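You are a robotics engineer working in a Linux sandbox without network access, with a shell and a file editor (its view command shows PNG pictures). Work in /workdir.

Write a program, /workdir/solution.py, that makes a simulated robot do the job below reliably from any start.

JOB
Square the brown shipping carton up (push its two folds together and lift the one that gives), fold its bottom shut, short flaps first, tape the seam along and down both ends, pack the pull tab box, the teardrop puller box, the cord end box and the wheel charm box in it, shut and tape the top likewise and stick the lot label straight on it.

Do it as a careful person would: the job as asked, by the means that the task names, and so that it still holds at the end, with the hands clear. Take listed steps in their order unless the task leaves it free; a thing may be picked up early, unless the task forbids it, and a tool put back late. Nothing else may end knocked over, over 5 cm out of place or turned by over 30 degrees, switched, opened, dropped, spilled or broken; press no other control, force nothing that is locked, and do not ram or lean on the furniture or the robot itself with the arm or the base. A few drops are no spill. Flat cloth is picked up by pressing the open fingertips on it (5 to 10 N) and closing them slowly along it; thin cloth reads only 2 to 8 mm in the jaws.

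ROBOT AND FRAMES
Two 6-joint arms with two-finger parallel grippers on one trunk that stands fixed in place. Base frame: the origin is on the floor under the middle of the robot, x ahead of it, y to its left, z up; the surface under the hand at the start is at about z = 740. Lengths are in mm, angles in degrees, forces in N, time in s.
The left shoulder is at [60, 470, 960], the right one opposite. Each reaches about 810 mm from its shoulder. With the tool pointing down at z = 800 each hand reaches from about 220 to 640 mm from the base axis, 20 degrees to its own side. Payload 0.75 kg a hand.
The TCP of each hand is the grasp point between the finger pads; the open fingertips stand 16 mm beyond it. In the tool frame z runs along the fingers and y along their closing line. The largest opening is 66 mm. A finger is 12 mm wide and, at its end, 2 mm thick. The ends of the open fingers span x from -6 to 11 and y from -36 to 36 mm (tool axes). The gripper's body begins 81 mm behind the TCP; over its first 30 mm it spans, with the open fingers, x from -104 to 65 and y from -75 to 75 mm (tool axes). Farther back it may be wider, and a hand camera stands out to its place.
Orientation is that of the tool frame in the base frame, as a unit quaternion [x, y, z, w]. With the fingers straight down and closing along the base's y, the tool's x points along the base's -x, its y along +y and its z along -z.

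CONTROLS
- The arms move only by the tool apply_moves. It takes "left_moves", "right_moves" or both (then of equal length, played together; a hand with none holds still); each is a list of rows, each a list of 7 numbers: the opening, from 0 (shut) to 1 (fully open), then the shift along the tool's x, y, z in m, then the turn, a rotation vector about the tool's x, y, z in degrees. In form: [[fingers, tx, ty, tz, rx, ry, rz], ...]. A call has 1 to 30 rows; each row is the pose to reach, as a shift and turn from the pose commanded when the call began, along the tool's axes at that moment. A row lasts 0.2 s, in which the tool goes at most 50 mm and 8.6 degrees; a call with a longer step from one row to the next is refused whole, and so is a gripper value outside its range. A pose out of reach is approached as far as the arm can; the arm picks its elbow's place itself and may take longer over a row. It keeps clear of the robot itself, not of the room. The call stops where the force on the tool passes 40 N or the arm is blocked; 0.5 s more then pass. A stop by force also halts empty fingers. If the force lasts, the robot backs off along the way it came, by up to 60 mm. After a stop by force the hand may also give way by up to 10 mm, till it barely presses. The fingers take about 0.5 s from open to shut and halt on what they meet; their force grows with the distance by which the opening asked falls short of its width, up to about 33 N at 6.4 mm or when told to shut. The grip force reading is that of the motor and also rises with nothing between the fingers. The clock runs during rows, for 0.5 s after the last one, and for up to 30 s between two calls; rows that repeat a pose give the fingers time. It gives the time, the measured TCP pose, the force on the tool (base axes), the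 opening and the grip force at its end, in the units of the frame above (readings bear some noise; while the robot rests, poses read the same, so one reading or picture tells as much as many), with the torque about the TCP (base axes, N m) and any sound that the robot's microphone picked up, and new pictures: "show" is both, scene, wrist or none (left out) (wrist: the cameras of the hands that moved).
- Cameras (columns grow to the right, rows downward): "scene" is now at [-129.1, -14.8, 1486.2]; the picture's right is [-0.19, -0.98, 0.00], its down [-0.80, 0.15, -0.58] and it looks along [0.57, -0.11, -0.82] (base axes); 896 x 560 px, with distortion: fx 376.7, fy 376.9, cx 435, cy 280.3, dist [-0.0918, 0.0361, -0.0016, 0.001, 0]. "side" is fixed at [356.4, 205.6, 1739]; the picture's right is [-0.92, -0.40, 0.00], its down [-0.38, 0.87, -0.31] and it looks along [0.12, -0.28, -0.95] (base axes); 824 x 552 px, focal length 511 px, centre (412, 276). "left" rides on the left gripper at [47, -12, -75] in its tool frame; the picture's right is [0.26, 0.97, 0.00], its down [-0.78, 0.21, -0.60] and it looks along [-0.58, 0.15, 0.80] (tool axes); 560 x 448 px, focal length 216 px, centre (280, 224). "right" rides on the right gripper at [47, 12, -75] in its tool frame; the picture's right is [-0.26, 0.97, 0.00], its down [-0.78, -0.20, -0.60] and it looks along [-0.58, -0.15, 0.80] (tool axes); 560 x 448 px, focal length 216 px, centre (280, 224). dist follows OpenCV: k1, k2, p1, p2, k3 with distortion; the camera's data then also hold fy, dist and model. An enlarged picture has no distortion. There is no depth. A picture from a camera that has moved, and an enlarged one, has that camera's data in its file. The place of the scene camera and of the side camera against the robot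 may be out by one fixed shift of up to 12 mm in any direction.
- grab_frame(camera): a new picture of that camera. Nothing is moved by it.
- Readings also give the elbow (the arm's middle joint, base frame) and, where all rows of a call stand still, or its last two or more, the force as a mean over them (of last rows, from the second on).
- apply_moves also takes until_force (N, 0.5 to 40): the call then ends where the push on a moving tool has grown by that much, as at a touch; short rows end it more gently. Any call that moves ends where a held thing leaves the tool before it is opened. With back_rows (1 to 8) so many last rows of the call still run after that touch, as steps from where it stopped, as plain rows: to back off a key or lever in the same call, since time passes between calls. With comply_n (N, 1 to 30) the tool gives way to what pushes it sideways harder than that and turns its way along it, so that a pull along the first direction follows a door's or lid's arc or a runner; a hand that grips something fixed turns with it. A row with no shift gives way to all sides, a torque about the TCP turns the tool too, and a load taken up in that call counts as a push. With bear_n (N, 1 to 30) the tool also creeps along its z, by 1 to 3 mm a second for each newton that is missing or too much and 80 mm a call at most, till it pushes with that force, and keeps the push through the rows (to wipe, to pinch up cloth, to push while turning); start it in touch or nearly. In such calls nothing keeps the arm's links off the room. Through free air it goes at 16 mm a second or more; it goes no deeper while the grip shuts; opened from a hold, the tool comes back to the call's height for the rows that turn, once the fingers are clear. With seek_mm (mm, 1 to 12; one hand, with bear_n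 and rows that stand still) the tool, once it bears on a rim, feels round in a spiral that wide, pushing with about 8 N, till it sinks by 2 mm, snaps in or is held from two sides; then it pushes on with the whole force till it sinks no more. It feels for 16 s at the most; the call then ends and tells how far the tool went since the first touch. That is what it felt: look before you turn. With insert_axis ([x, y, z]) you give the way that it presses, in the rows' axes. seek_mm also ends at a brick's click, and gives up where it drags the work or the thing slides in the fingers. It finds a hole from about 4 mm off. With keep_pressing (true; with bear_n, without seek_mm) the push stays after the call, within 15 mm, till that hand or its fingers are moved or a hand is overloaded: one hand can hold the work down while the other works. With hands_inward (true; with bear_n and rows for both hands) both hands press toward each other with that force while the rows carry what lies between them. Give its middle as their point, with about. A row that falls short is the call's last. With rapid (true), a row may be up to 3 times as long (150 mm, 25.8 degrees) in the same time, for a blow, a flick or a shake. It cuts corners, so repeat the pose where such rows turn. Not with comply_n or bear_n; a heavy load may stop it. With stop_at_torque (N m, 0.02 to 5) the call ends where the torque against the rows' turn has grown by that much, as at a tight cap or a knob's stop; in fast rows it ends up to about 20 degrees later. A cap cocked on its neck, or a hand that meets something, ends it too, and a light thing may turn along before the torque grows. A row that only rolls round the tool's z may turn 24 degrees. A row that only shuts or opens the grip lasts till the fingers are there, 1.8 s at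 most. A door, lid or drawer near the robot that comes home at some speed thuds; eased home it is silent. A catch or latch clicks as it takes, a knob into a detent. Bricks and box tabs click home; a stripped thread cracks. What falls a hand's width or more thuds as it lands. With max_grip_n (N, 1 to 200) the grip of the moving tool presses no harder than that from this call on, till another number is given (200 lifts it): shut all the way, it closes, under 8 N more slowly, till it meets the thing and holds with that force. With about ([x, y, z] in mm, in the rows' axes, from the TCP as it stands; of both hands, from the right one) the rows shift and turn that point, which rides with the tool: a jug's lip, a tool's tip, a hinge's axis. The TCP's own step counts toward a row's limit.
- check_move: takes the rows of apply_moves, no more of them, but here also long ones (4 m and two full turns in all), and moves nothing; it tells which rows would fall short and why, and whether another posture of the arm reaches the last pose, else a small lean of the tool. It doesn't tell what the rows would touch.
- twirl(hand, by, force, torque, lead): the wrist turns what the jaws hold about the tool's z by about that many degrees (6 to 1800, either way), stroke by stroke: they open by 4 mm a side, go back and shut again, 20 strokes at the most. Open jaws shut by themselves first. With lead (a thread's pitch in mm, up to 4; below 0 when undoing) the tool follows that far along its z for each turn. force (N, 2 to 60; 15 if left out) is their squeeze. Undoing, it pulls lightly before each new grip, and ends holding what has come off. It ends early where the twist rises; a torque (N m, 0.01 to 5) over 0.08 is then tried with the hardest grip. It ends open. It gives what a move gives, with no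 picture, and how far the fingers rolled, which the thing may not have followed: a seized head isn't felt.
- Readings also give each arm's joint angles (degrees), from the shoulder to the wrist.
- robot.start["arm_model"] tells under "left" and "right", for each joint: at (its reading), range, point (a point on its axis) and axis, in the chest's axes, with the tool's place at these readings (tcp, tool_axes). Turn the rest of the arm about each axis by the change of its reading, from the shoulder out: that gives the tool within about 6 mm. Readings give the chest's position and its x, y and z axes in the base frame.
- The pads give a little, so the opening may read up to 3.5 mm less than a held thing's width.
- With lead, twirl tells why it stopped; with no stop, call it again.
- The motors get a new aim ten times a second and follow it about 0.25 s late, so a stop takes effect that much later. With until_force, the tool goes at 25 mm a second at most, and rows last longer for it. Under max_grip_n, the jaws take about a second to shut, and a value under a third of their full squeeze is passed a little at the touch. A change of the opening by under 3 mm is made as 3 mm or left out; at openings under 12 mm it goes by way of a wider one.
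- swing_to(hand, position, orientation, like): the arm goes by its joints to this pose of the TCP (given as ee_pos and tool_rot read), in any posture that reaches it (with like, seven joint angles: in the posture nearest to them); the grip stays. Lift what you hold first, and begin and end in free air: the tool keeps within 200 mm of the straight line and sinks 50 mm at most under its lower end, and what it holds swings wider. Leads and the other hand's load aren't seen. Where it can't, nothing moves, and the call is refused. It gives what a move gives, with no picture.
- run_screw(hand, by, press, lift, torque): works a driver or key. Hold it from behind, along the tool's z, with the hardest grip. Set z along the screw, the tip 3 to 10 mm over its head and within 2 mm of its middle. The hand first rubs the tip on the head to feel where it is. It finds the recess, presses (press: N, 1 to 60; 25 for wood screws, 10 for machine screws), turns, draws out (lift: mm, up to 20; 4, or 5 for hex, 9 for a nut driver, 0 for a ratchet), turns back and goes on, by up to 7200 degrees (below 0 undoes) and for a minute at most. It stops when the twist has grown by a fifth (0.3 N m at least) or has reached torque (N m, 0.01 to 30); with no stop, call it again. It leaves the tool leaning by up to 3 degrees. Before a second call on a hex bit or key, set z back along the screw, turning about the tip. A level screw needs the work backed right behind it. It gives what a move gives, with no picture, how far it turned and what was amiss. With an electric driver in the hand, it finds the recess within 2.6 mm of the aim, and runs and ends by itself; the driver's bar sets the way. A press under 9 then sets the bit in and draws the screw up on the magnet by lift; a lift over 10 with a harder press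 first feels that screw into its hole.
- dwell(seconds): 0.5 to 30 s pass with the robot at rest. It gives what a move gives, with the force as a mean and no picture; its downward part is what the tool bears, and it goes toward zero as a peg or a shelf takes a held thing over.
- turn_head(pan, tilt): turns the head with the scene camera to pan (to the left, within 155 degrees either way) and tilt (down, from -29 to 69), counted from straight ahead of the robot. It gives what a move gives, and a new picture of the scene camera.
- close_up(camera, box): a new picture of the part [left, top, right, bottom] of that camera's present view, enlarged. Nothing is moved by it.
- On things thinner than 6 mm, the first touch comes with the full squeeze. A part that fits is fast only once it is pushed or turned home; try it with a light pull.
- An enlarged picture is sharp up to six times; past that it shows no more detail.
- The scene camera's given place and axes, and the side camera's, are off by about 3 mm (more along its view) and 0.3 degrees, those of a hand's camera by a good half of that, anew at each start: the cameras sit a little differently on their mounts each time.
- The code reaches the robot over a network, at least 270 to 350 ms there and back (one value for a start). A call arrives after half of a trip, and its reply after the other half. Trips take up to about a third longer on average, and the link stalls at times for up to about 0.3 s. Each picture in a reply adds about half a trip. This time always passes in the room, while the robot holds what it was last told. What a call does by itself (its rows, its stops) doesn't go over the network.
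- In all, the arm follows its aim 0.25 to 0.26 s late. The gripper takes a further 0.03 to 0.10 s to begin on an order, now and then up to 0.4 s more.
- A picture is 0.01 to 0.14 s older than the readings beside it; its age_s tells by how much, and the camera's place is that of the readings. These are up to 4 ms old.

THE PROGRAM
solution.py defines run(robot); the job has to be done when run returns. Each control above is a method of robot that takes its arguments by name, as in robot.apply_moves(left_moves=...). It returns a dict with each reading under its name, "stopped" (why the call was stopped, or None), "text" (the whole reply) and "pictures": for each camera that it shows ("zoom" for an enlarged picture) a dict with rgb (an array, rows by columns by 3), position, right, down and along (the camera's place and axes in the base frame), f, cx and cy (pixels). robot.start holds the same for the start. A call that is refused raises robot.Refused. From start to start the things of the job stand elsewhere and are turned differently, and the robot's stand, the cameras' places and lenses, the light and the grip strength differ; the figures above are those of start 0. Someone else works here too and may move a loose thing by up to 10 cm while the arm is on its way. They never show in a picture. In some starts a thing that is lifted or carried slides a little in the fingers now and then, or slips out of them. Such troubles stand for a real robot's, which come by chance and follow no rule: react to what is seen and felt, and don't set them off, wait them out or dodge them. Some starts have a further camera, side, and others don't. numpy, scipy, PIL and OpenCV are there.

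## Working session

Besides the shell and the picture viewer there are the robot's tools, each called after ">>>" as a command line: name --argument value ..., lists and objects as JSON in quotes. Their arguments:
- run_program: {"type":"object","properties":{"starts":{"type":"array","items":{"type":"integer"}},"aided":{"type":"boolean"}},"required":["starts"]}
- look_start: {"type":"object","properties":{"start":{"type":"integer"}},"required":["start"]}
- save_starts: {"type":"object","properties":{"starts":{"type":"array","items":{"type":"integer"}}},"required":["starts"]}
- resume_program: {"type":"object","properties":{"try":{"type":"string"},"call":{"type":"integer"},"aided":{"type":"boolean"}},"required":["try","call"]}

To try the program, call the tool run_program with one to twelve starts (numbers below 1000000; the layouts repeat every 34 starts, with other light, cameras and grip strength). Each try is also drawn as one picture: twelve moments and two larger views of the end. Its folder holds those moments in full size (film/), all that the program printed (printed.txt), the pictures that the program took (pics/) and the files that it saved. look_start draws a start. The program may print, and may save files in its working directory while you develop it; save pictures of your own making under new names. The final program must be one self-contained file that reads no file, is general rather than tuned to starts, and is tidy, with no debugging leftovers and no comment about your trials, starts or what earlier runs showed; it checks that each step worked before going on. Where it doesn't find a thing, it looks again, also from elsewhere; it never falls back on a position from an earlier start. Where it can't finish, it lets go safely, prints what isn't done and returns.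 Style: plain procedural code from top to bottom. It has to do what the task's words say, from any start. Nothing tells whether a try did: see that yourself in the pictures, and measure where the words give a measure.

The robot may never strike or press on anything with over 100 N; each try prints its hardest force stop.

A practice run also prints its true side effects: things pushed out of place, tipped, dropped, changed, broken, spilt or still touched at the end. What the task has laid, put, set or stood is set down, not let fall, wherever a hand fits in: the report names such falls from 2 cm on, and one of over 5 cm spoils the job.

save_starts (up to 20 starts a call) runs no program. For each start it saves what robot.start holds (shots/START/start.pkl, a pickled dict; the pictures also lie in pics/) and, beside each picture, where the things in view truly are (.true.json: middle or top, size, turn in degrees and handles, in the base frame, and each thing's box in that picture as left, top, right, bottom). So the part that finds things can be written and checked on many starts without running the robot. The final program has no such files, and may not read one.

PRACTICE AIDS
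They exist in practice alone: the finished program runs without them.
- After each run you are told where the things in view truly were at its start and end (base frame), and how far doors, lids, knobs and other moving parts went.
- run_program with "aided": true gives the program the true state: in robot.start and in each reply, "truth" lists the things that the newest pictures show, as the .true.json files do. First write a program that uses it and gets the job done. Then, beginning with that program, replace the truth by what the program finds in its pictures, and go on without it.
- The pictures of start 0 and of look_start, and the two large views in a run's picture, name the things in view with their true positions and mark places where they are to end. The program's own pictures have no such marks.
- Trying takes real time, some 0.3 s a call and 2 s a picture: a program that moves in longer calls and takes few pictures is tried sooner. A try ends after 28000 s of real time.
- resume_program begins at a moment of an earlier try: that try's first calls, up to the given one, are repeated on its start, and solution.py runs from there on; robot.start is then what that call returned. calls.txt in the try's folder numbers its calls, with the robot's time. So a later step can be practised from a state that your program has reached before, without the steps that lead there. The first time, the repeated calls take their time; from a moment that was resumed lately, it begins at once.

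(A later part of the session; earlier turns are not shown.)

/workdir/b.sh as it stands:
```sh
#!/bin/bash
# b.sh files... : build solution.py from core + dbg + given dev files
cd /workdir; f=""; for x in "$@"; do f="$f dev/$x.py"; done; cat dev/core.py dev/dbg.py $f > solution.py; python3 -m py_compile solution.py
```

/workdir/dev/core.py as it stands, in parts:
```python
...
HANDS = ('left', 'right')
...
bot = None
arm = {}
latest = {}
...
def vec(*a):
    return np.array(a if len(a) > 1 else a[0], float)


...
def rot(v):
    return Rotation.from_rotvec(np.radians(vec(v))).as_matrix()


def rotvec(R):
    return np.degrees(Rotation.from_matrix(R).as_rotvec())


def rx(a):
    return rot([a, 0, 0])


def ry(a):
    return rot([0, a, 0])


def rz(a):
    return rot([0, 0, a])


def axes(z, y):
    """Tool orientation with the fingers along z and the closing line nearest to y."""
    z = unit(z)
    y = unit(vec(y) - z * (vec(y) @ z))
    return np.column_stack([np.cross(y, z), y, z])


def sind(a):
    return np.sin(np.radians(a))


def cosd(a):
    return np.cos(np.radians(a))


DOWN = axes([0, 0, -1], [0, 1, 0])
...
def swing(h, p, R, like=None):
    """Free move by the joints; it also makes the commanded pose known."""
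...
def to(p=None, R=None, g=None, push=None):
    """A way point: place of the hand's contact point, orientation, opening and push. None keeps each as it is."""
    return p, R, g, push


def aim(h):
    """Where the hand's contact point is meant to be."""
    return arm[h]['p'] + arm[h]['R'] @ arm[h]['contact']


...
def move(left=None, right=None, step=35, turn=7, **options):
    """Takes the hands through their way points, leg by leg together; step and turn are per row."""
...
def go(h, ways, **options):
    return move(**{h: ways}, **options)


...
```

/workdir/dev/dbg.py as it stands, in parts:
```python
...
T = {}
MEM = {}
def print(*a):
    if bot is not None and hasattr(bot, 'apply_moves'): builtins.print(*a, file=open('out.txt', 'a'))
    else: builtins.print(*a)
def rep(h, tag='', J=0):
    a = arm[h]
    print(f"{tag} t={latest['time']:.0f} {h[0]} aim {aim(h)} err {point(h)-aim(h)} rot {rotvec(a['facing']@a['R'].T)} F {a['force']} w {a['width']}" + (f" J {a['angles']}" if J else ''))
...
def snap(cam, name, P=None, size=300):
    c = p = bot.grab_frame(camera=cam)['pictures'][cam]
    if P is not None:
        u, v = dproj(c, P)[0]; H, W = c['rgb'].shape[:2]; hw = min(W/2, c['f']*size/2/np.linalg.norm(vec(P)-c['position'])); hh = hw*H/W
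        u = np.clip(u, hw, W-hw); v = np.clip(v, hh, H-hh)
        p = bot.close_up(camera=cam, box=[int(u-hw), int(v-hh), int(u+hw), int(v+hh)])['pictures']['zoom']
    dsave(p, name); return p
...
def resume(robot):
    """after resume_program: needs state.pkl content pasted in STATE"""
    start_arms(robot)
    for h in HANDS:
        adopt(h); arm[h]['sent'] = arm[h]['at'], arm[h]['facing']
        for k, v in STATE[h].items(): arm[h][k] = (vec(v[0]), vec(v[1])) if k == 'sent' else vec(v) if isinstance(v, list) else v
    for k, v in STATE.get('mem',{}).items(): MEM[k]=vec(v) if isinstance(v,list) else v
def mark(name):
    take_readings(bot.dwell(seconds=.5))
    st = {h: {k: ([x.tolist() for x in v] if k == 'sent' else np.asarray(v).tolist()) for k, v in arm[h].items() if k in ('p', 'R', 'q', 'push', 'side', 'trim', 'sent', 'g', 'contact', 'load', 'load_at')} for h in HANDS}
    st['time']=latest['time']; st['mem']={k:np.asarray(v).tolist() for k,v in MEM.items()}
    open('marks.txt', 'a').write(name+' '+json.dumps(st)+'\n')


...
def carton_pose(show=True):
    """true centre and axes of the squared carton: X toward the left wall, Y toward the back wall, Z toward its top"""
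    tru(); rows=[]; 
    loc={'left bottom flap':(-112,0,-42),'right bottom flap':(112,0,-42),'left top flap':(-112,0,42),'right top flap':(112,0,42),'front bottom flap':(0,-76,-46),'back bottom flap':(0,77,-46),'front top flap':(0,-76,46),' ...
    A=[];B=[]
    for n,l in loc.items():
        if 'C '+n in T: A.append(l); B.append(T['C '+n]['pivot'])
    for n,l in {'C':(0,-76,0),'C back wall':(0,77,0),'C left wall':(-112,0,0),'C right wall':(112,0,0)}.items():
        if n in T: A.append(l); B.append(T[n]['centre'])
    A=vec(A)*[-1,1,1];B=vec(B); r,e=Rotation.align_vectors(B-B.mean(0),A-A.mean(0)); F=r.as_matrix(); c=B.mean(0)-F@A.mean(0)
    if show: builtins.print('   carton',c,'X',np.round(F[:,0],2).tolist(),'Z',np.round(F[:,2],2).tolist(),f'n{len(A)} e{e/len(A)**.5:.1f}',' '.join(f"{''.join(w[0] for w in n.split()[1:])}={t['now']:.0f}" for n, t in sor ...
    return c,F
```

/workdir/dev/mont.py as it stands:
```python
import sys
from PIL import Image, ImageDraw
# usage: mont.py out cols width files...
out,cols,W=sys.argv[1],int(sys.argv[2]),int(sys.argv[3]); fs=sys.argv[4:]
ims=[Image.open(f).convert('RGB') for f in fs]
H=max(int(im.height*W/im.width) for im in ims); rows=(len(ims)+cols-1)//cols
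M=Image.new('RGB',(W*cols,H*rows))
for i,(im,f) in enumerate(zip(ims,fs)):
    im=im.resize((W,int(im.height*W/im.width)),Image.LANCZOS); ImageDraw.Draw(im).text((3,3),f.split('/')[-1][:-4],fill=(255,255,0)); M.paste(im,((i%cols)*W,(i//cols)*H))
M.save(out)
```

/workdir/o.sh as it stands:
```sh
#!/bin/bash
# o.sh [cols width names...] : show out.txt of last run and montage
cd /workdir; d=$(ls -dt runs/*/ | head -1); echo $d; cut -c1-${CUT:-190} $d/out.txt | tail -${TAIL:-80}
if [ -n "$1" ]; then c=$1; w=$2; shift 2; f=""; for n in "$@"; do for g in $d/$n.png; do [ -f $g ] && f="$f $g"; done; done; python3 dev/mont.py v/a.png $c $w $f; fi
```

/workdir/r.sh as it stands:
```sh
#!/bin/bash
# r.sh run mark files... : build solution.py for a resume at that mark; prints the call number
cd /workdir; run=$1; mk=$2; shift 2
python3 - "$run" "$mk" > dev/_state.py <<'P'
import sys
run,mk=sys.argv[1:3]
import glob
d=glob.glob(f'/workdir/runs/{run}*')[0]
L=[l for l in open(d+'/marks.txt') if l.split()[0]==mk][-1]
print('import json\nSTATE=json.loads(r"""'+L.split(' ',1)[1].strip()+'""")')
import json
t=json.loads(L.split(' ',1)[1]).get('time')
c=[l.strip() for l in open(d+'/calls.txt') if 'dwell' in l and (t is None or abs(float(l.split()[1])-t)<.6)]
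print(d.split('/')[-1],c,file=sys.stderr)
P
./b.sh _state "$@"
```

```bash
cd /workdir && CUT=200 TAIL=130 ./o.sh 4 480 s0 d90 d130 e90
```

```text
runs/033_start29/
   carton [ 453.9 -101.4  861.3] X [1.0, -0.09, -0.0] Z [-0.0, -0.0, -1.0] n10 e3.3 bw=94 rw=86
 t=181 l aim [480.7 -27.6 968. ] err [-8.9 54.  55.8] rot [ 3.3 -2.2 -4.7] F [-4.4  5.8 -1.6] w 46.7 J [48.7 51.8 14.2 -5.1 96.9 35.4]
 t=181 r aim [325.5 -89.8 948. ] err [-44.9   5.1  31.5] rot [ 0.1 -0.  -0. ] F [ -1.7 -10.1  -2.1] w 0.0 J [ 78.4  12.7  95.8 -42.2  71.8   7.4]
   carton [ 454.4 -101.1  861.2] X [1.0, -0.08, 0.0] Z [0.0, -0.0, -1.0] n10 e3.2 bw=94 lw=86 rw=86
15 t=186 r aim [352.1 -92.2 947.2] err [-44.5   9.5  37.1] rot [ 0.5 -0.7  0.3] F [ -5.  -10.3  -1.7] w 0.0
   carton [ 454.4 -101.1  861.2] X [1.0, -0.08, 0.0] Z [0.0, -0.0, -1.0] n10 e3.2 bw=94 lw=86 rw=86
   carton [ 454.4 -101.1  861.2] X [1.0, -0.08, 0.0] Z [0.0, -0.0, -1.0] n10 e3.2 bw=94 lw=86 rw=86
30 t=193 r aim [363.2 -93.2 943.5] err [-44.4   9.5  36.5] rot [ 0.7 -0.5  0.3] F [ -3.2 -10.4  -1.9] w 0.0
   carton [ 454.4 -101.1  861.2] X [1.0, -0.08, 0.0] Z [0.0, -0.0, -1.0] n10 e3.2 bw=94 lw=86 rw=86
   carton [ 454.4 -101.1  861.2] X [1.0, -0.08, 0.0] Z [0.0, -0.0, -1.0] n10 e3.2 bw=94 lw=86 rw=86
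60 t=200 r aim [380.7 -94.8 928.1] err [-44.2  10.4  39. ] rot [ 1.1 -0.5 -0.3] F [-0.6 -0.5  3.9] w 0.0
   carton [ 454.4 -101.1  861.2] X [1.0, -0.08, 0.0] Z [0.0, -0.0, -1.0] n10 e3.2 bw=94 lw=86 rw=86
   carton [ 454.4 -101.1  861.2] X [1.0, -0.08, 0.0] Z [0.0, -0.0, -1.0] n10 e3.2 bw=94 lw=86 rw=86
90 t=210 r aim [388.2 -95.5 906. ] err [-45.7   8.4  35. ] rot [ 0.6 -0.1 -0.2] F [-0.4  1.   4.8] w 0.0
   carton [ 453.6 -101.1  861.1] X [1.0, -0.08, -0.0] Z [-0.0, -0.0, -1.0] n10 e3.1 bw=94 lw=86 rw=86
   carton [ 454.4 -101.1  861.2] X [1.0, -0.08, 0.0] Z [0.0, -0.0, -1.0] n10 e3.2 bw=94 lw=86 rw=86
110 t=222 r aim [386.5 -95.3 890.4] err [-44.4   8.2  35.7] rot [ 0.4 -0.3 -0.2] F [0.3 1.5 5.3] w 0.0
   carton [ 453.9 -101.4  861.3] X [1.0, -0.09, -0.0] Z [-0.0, -0.0, -1.0] n10 e3.3 bw=94 rw=86
   carton [ 454.4 -101.1  861.2] X [1.0, -0.08, 0.0] Z [0.0, -0.0, -1.0] n10 e3.2 bw=94 lw=86 rw=86
130 t=232 r aim [379.6 -94.7 876.4] err [-44.1   9.8  36.4] rot [ 0.8 -0.3 -0.2] F [0.7 1.9 4.7] w 0.0
   carton [ 453.9 -101.4  861.3] X [1.0, -0.09, -0.0] Z [-0.0, -0.0, -1.0] n10 e3.3 bw=94 rw=86
   carton [ 454.4 -101.1  861.2] X [1.0, -0.08, 0.0] Z [0.0, -0.0, -1.0] n10 e3.2 bw=94 lw=86 rw=86
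   carton [ 454.4 -101.1  861.2] X [1.0, -0.08, 0.0] Z [0.0, -0.0, -1.0] n10 e3.2 bw=94 lw=86 rw=86
30 t=260 r aim [ 419.  -154.6  947.5] err [-43.8   7.9  35.7] rot [ 0.3 -0.3 -0.4] F [-7.6 -5.5 -0.9] w 0.0
   carton [ 453.6 -101.1  861.1] X [1.0, -0.08, -0.0] Z [-0.0, -0.0, -1.0] n10 e3.1 bw=94 lw=86 rw=86
   carton [ 454.  -100.8  861.2] X [1.0, -0.09, 0.0] Z [0.0, 0.0, -1.0] n10 e3.3 bw=94 lw=86 rw=86
60 t=268 r aim [ 420.6 -137.1  932.1] err [-43.4   8.4  37.2] rot [ 0.8 -0.5 -0.5] F [-5.3 -4.4  1.6] w 0.0
   carton [ 453.6 -101.1  861.1] X [1.0, -0.08, -0.0] Z [-0.0, -0.0, -1.0] n10 e3.1 bw=94 lw=86 rw=86
   carton [ 454.  -100.8  861.2] X [1.0, -0.09, 0.0] Z [0.0, 0.0, -1.0] n10 e3.3 bw=94 lw=86 rw=86
90 t=277 r aim [ 421.2 -129.6  910. ] err [-45.   12.4  47.1] rot [ 1.8 -1.6  0.3] F [-0.6 -0.2 14.6] w 0.0
   carton [ 453.6 -101.1  861.1] X [1.0, -0.08, -0.0] Z [-0.0, -0.0, -1.0] n10 e3.1 bbf=4 bw=94 lw=86 rw=86
   carton [ 454.  -100.8  861.2] X [1.0, -0.09, 0.0] Z [0.0, 0.0, -1.0] n10 e3.3 bw=94 lw=86 rw=86
   carton [ 454.  -100.8  861.2] X [1.0, -0.09, 0.0] Z [0.0, 0.0, -1.0] n10 e3.3 bw=94 lw=86 rw=86
```

View /workdir/v/a.png

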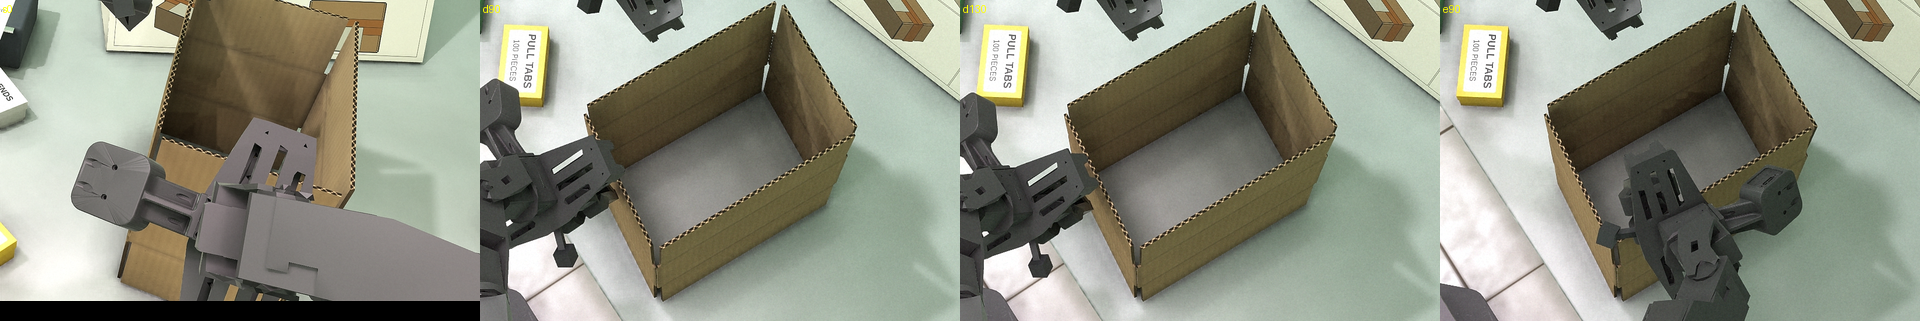

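```bash
cd /workdir && tail -5 runs/032_start29/calls.txt; python3 - <<'E'
import json
L=open('/workdir/runs/032_start29/marks.txt').read().split(' ',1)[1]; d=json.loads(L)
for h in('left','right'): print(h,{k:d[h][k] for k in('p','q','contact')},d[h]['sent'][0])
E
ls runs/033_start29/pics | head -5; cat runs/033_start29/calls.txt | sed -n '105,112p'
cat >> dev/dbg.py <<'E'
_take=take_readings
def take_readings(reply):
    for l in reply.get('text','').split('\n'):
        if l and not l.startswith(('time:','left_','right_','chest','head','left joints allow','right joints allow','picture','truth')): print('   >>',l[:260])
    return _take(reply)
_command_for=command_for
def command_for(h,p,R,push):
    r=_command_for(h,p,R,push); q=arm[h]['q']; lo,hi=arm[h]['range']
    if (q[2]<30 or (q-lo).min()<3 or (hi-q).min()<3) and latest['time']!=T.get('warned'): T['warned']=latest['time']; print('   !! limit',h,p,q)
    return r
E
sed -i 's/    tru(); rows=\[\]; /    tru(); rows=[];/; s/    for n, t in T.items():\n        if any/XX/' dev/dbg.py
sed -i "s/latest\['time'\]!=T.get('warned'): T\['warned'\]=latest\['time'\]/latest['time']!=WARN[0]: WARN[0]=latest['time']/; s/^MEM = {}/MEM = {}; WARN=[0]/" dev/dbg.py
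```

```text
103 172.7 s grab_frame
104 173.2 s close_up
105 174.0 s grab_frame
106 174.4 s close_up
107 176.2 s dwell
left {'p': [340.79251649632556, 247.90759056095007, 943.3076696032377], 'q': [55.9, -7.7, 133.3, -55.1, 41.2, 6.7], 'contact': [2.5, -2.0, 16.0]} [340.79251649632556, 247.90759056095007, 943.3076696032377]
right {'p': [329.1650635094611, -330.0, 1036.4461524227067], 'q': [39.55651184490965, -25.74735545750747, 124.64992040438683, -21.764721312630442, 59.03421448647532, 47.14492021906893], 'contact': [2.5, 0.0, 6.0]} [328.80734015204257, -330.70139506193397, 1041.0257372838482]
133_scene.json
133_scene.png
134_side.json
134_side.png
137_scene.json
105 174.0 s grab_frame
106 174.4 s close_up
107 176.2 s dwell
108 176.5 s grab_frame
109 176.9 s grab_frame
110 180.6 s apply_moves
111 182.2 s apply_moves
112 182.5 s grab_frame
```

```bash
cd /workdir
cat > dev/e14.py <<'E'
def run(robot):
    resume(robot)
    move([to(push=[0,0,0]),to(aim('left')+[-20,0,8]),to(aim('left')+[-60,30,60]),to([350,250,930])],[to(aim('right')+[0,-40,30]),to([350,-260,960])])
    for h in HANDS: swing(h,arm[h]['p'],arm[h]['R'])
    c,F=carton_pose(); C=rz(np.degrees(np.arctan2(F[1,2],F[0,2]))); a=arm['right']; a['contact']=vec(2.5,0,6)
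    R0=C@axes([cosd(33),sind(33),0],[0,0,-1]); g=C@vec(-106,-20,77)
    go('right',[to(c+g-70*R0[:,2]+[0,0,30],R0,.6),to(c+g-40*R0[:,2]),to(c+g)],step=25)
    go('right',[to(g=0),to(),to(),to()])
    Q1=ry(90)@C.T; c1=vec(385,-50,862)
    go('right',to(c+g+[0,0,30]),step=10)
    go('right',[to(c+(c1-c)*f+[0,0,15+45*np.sin(np.pi*f*.9)]+rot(rotvec(Q1)*f)@g,rot(rotvec(Q1)*f)@R0) for f in (.25,.5,.75,1)],turn=5); carton_pose(); rep('right',J=1)
    go('right',to(c1+Q1@g-[0,0,8]),step=6); carton_pose(); rep('right')
    go('right',[to(g=.6),to(),to(),to(aim('right')-60*a['R'][:,2])],step=15)
    c,F=carton_pose(); C=rz(np.degrees(np.arctan2(F[1,0],F[0,0]))-90); W=lambda *v: vec(c[0],c[1],0)+C@vec(*v)
    S={'left':1,'right':-1}
    for h in HANDS: arm[h]['contact']=vec(2.5,0,16)
    R={h:C@rx(-45*S[h])@DOWN for h in HANDS}
    def arc(h,f,r=45,off=0): return W(0,S[h]*(111-r*sind(f)+(3+off)*cosd(f)),903+r*cosd(f)+(3+off)*sind(f))
    move(*[[to(arc(h,0,45,70)+[0,0,60],R[h],0),to(arc(h,0,45,20))] for h in HANDS]); rep('left',J=1); rep('right',J=1)
    mark('stoodA')
    f0=0
    for top in (15,30,60,90,110,130):
        move(*[[to(arc(h,f)) for f in np.arange(f0,top+1,5)]+[to(),to()] for h in HANDS],step=8); rep('left',top); rep('right',top); carton_pose()
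        if top in (90,130): snap('side',f'd{top}',c,500)
        f0=max(top-80,0)
        move(*[[to(arc(h,f,45,5)) for f in np.arange(top,f0-1,-7.5)]+[to(arc(h,f0,45,15))] for h in HANDS],step=10); carton_pose()
    bot.dwell(seconds=10); carton_pose()
    mark('short')
    go('left',to([700,0,1000])); print(latest['stopped'],[k for k in latest]); rep('left'); go('left',to(aim('left')+[-20,0,0])); rep('left')
E
./r.sh 023 over e14
```

```text
023_start29 ['25 29.0 s dwell', '59 125.6 s dwell', '63 128.7 s dwell']
```

>>> resume_program --try "023_start29" --call 63 --aided true

```text
start 29: the program ran to its end; ended at 235 s after 65 calls; force stops 0; side effects: none; picture: runs/034_start29/film.png
truly, at the start (base frame, mm): pull tab box middle [355.0, 142.0, 757.0], turned -127.0 degrees; brown shipping carton inside top [474.0, -34.0, 818.0], turned -92.0 degrees; teardrop puller box middle [342.0, 263.0, 757.0], turned 54.0 degrees; cord end box middle [557.0, 146.0, 757.0], turned -133.0 degrees; wheel charm box middle [495.0, 263.0, 757.0], turned 129.0 degrees; lot label middle [654.0, 215.0, 815.0], turned -90.0 degrees; brown shipping carton left bottom flap middle [435.0, 2.0, 748.0], turned to 0.0 degrees (shut 90.0, open 0.0); brown shipping carton front bottom flap middle [430.0, -33.0, 742.0], turned to 0.0 degrees (shut 90.0, open 0.0); brown shipping carton back bottom flap middle [425.0, -182.0, 751.0], turned to 0.0 degrees (shut 90.0, open 0.0); brown shipping carton right bottom flap middle [428.0, -218.0, 744.0], turned to -0.0 degrees (shut 90.0, open 0.0); brown shipping carton left wall middle [515.0, 0.0, 748.0], turned to 2.0 degrees (shut 90.0, open 0.0); brown shipping carton back wall middle [509.0, -185.0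, 751.0], turned to 178.0 degrees (shut 90.0, open 0.0); brown shipping carton left top flap middle [595.0, -3.0, 748.0], turned to 0.0 degrees (shut 90.0, open 0.0); label feeder middle [680.0, 215.0, 777.0], turned -90.0 degrees; brown shipping carton front top flap middle [597.0, -38.0, 742.0], turned to 0.0 degrees (shut 90.0, open 0.0)
truly, at the end (base frame, mm): brown shipping carton middle [298.0, -101.0, 861.0], turned -89.0 degrees; pull tab box middle [355.0, 142.0, 757.0], turned -127.0 degrees; brown shipping carton inside top [374.0, -99.0, 901.0], turned -89.0 degrees; teardrop puller box middle [342.0, 263.0, 757.0], turned 54.0 degrees; cord end box middle [561.0, 175.0, 757.0], turned -135.0 degrees; wheel charm box middle [495.0, 263.0, 757.0], turned 129.0 degrees; lot label middle [654.0, 215.0, 815.0], turned -90.0 degrees; brown shipping carton back bottom flap middle [451.0, -100.0, 945.0], turned to -0.3 degrees (shut 90.0, open 0.0); brown shipping carton right bottom flap middle [377.0, -187.0, 931.0], turned to 42.4 degrees (shut 90.0, open 0.0); brown shipping carton front bottom flap middle [298.0, -101.0, 945.0], turned to 0.1 degrees (shut 90.0, open 0.0); brown shipping carton back wall middle [451.0, -100.0, 861.0], turned to 91.2 degrees (shut 90.0, open 0.0); brown shipping carton left bottom flap middle [372.0, 10.0, 941.0], turned to 1.3 degrees (shut 90.0, open 0.0); brown shipping carton right wall middle [377.0, -213.0, 861.0], turned to 88.8 degrees (shut 90.0, open 0.0); brown shipping carton left wall middle [372.0, 11.0, 861.0], turned to 88.8 degrees (shut 90.0, open 0.0); brown shipping carton back top flap middle [450.0, -100.0, 778.0], turned to 1.3 degrees (shut 90.0, open 0.0); brown shipping carton right top flap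 middle [377.0, -213.0, 782.0], turned to -0.0 degrees (shut 90.0, open 0.0)
truly, parts that move: brown shipping carton left bottom flap turns from 90 (shut) to 0 (open) degrees: 0 at the start, -1.2 to 2.9 on the way, 1.3 at the end; brown shipping carton front bottom flap turns from 90 (shut) to 0 (open) degrees: 0 at the start, 0 to 0.1 on the way, 0.1 at the end; brown shipping carton back bottom flap turns from 90 (shut) to 0 (open) degrees: 0 at the start, -5.6 to 3.9 on the way, -0.3 at the end; brown shipping carton right bottom flap turns from 90 (shut) to 0 (open) degrees: -0 at the start, -0.5 to 79.1 on the way, 42.4 at the end; brown shipping carton left wall turns from 90 (shut) to 0 (open) degrees: 2 at the start, 2 to 91.1 on the way, 88.8 at the end; brown shipping carton back wall turns from 90 (shut) to 0 (open) degrees: 178 at the start, 88.9 to 178 on the way, 91.2 at the end; brown shipping carton left top flap turns from 90 (shut) to 0 (open) degrees: 0 at the start, -7.9 to 1.3 on the way, -7.6 at the end; brown shipping carton front top flap turns from 90 (shut) to 0 (open) degrees: 0 at the start, 0 to 0.1 on the way, 0.1 at the end
```

```bash
cd /workdir && CUT=300 TAIL=130 ./o.sh 2 700 d90 d130
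```

```text
runs/034_start29/
   >> stops so far: 1, the hardest at 40 N
   >> stops so far: 1, the hardest at 40 N
   >> stops so far: 1, the hardest at 40 N
   >> stops so far: 1, the hardest at 40 N
   carton [529.2 -20.7 818.5] X [0.02, 1.0, 0.0] Z [1.0, -0.02, -0.0] n10 e0.7 bw=90 lw=90 rw=90
   >> stops so far: 1, the hardest at 40 N
   >> stops so far: 1, the hardest at 40 N
   >> stops so far: 1, the hardest at 40 N
   >> stops so far: 1, the hardest at 40 N
   carton [388.2 -16.4 917.3] X [0.05, 0.99, 0.13] Z [0.0, 0.13, -0.99] n10 e0.8 bbf=-2 bw=91 lw=89 rw=89
 t=150 r aim [462.  -70.  996.9] err [ 0.  -1.9 -0.3] rot [-0.3 -0.2  0.2] F [-13.   -8.6  -4.6] w 2.5 J [ 35.7  28.6  66.   28.3  67.4 -61.4]
   >> stops so far: 1, the hardest at 40 N
   carton [390.7 -14.7 880.3] X [0.07, 0.99, 0.13] Z [0.01, 0.13, -0.99] n10 e0.8 bbf=-2 bw=91 lw=89 rw=89
 t=154 r aim [462. -70. 960.] err [ 0.4 -0.7  0.3] rot [ 0.2 -0.4  0.1] F [1.9 1.3 3.9] w 2.5
   >> stops so far: 1, the hardest at 40 N
   carton [388.6 -18.1 876.9] X [0.07, 0.98, 0.16] Z [0.01, 0.16, -0.99] n10 e0.7 bw=91 lw=89 rw=89
   >> stops so far: 1, the hardest at 40 N
 t=162 l aim [397.5 115.6 948. ] err [1.9 1.5 0.2] rot [-0.2  0.1  0.1] F [ 2.7 -0.9  4.4] w 0.0 J [ 29.6  15.3 101.1  52.3  54.   -2.9]
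 t=162 r aim [ 379.7 -151.8  948. ] err [ 0.8  0.4 -3. ] rot [-0.  -0.1  0.1] F [ 1.7 -1.6  3.7] w 0.0 J [ 28.    7.1 113.5  55.1  47.1  -3.2]
   >> stops so far: 1, the hardest at 40 N
   >> stops so far: 1, the hardest at 40 N
15 t=166 l aim [395.4  83.9 947.2] err [ 8.1  9.6 -0. ] rot [ 0.2 -0.3  1.2] F [-9.  11.7  0.9] w 0.0
15 t=166 r aim [ 381.8 -120.1  947.2] err [ 7.3 -6.1 -0.3] rot [-0.6 -0.3 -0.8] F [-8.  -9.8  0.7] w 0.0
   carton [394.7 -13.9 876.7] X [0.04, 0.99, 0.11] Z [-0.05, 0.12, -0.99] n10 e0.8 bw=91 lbf=3 lw=89 rbf=11 rw=89
   >> stops so far: 1, the hardest at 40 N
   carton [383.3 -16.8 875. ] X [0.07, 0.99, 0.14] Z [0.01, 0.14, -0.99] n10 e1.1 bw=91 lw=89 rw=89
   >> stops so far: 1, the hardest at 40 N
30 t=172 l aim [394.7  72.8 943.5] err [11.2 10.1  0.7] rot [ 0.4 -0.5  1.5] F [-8.8 13.   0.3] w 0.0
30 t=172 r aim [ 382.5 -109.   943.5] err [ 8.1 -7.   0.2] rot [-0.  0. -1.] F [-6.8 -9.2  2.5] w 0.0
   carton [384.  -22.2 874.9] X [0.02, 0.99, 0.14] Z [0.02, 0.14, -0.99] n10 e4.2 bw=96 lbf=3 ltf=-2 lw=84 rbf=33 rw=84
   >> stops so far: 1, the hardest at 40 N
   carton [383.  -20.8 875. ] X [0.03, 0.99, 0.14] Z [0.02, 0.14, -0.99] n10 e4.8 bw=97 lw=83 rbf=15 rw=83
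   >> stops so far: 1, the hardest at 40 N
60 t=180 l aim [393.5  55.3 928.1] err [22.  18.   4.2] rot [-0.2 -0.5  2.8] F [-7.8 17.8  6.7] w 0.0
60 t=180 r aim [383.7 -91.4 928.1] err [ 14.5 -12.8   1.7] rot [-0.2 -0.4 -1.8] F [ -7.7 -14.1   5.1] w 0.0
   carton [382.8 -34.7 874.5] X [-0.06, 0.99, 0.13] Z [-0.01, 0.13, -0.99] n10 e4.2 bbf=-6 bw=96 lbf=2 ltf=-8 lw=84 rbf=59 rw=84
   >> stops so far: 1, the hardest at 40 N
   carton [367.7 -35.4 875. ] X [-0.07, 0.99, 0.14] Z [-0.0, 0.14, -0.99] n10 e3.2 bw=94 lw=86 rbf=30 rw=86
   >> stops so far: 1, the hardest at 40 N
90 t=190 l aim [393.   47.8 906. ] err [ 1.1  0.5 -0.4] rot [-0.2  0.   0.2] F [ 1.8 -0.9  4. ] w 0.0
90 t=190 r aim [384.2 -83.9 906. ] err [ 0.9 -0.5  0.9] rot [ 0.2 -0.1 -0.2] F [ 1.  -0.8  6.5] w 0.0
   carton [375.  -69.3 861.2] X [-0.09, 1.0, -0.0] Z [0.0, -0.0, -1.0] n10 e1.8 bw=93 ltf=-8 lw=87 rbf=79 rw=87
   >> stops so far: 1, the hardest at 40 N
   carton [375.8 -86.5 861.2] X [-0.02, 1.0, 0.0] Z [0.0, 0.0, -1.0] n10 e2.4 bw=93 ltf=-8 lw=87 rbf=38 rw=87
   >> stops so far: 1, the hardest at 40 N
110 t=202 l aim [393.1  49.5 890.4] err [1.9 0.9 0.4] rot [-0.1 -0.2  0. ] F [ 1.7 -0.8  3.7] w 0.0
110 t=202 r aim [384.1 -85.6 890.4] err [ 5.7  1.3 14.8] rot [ 0.9 -3.3  1.5] F [-2.  -2.3 16.5] w 0.0
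   carton [378.5 -95.1 862. ] X [-0.01, 1.0, -0.0] Z [-0.01, -0.0, -1.0] n10 e1.1 btf=3 bw=91 ltf=-8 lw=89 rbf=74 rw=89
   >> stops so far: 1, the hardest at 40 N
   carton [374.8 -95.  861.2] X [-0.01, 1.0, 0.0] Z [0.0, 0.0, -1.0] n10 e0.9 bw=91 ltf=-8 lw=89 rbf=42 rw=89
   >> stops so far: 1, the hardest at 40 N
130 t=213 l aim [393.6  56.4 876.4] err [ 0.2 -0.4  1.6] rot [0.1 0.1 0.1] F [ 1.3 -1.6  5. ] w 0.0
130 t=213 r aim [383.6 -92.5 876.4] err [ 6.2 11.1 28.5] rot [ 2.  -7.5  4.4] F [ 3.8  3.1 26.2] w 0.0
   carton [ 380.8 -102.   863.5] X [-0.06, 1.0, 0.02] Z [-0.01, 0.02, -1.0] n10 e0.5 bbf=4 btf=8 bw=90 ltf=-8 lw=90 rbf=71 rw=90
   >> stops so far: 1, the hardest at 40 N
   carton [ 374.2 -100.8  861.2] X [-0.02, 1.0, 0.0] Z [0.0, 0.0, -1.0] n10 e0.8 bw=91 ltf=-8 lw=89 rbf=42 rw=89
   carton [ 374.2 -100.8  861.2] X [-0.02, 1.0, 0.0] Z [0.0, 0.0, -1.0] n10 e0.8 bw=91 ltf=-8 lw=89 rbf=42 rw=89
   >> stops so far: 1, the hardest at 40 N
   !! limit left [550.5  46.  984.2] [29.5 53.5 29.9 40.8 77.2 23.3]
   >> left hand out of reach, approached as far as the arm can: row 6 (row 6: the arm is stretched; short by 22.0 mm and 0.0 degrees)
   >> stops so far: 1, the hardest at 40 N
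None ['stopped', 'text', 'time', 'left_ee_pos', 'left_tool_rot', 'left_wrist_force', 'left_torque', 'left_gripper_width', 'left_gripper_force', 'left_joint angles', 'left_elbow', 'left hand out of reach, approached as far as the arm can', 'right_ee_pos', 'right_tool_rot', 'right_wrist_force', 'right
 t=234 l aim [ 700.    0. 1000.] err [-145.3   34.2  -22.6] rot [-0.1  0.2  0.3] F [-12.4   6.8  -1.7] w 0.0
   !! limit left [ 683.2   11.1 1011.3] [26.6 68.2  2.  35.7 85.  30.8]
   >> stops so far: 1, the hardest at 40 N
 t=235 l aim [ 680.    0. 1000.] err [-146.4   31.5  -56.5] rot [ 1.8  2.3 -0.3] F [ 25.6 -15.    0.6] w 0.0
```

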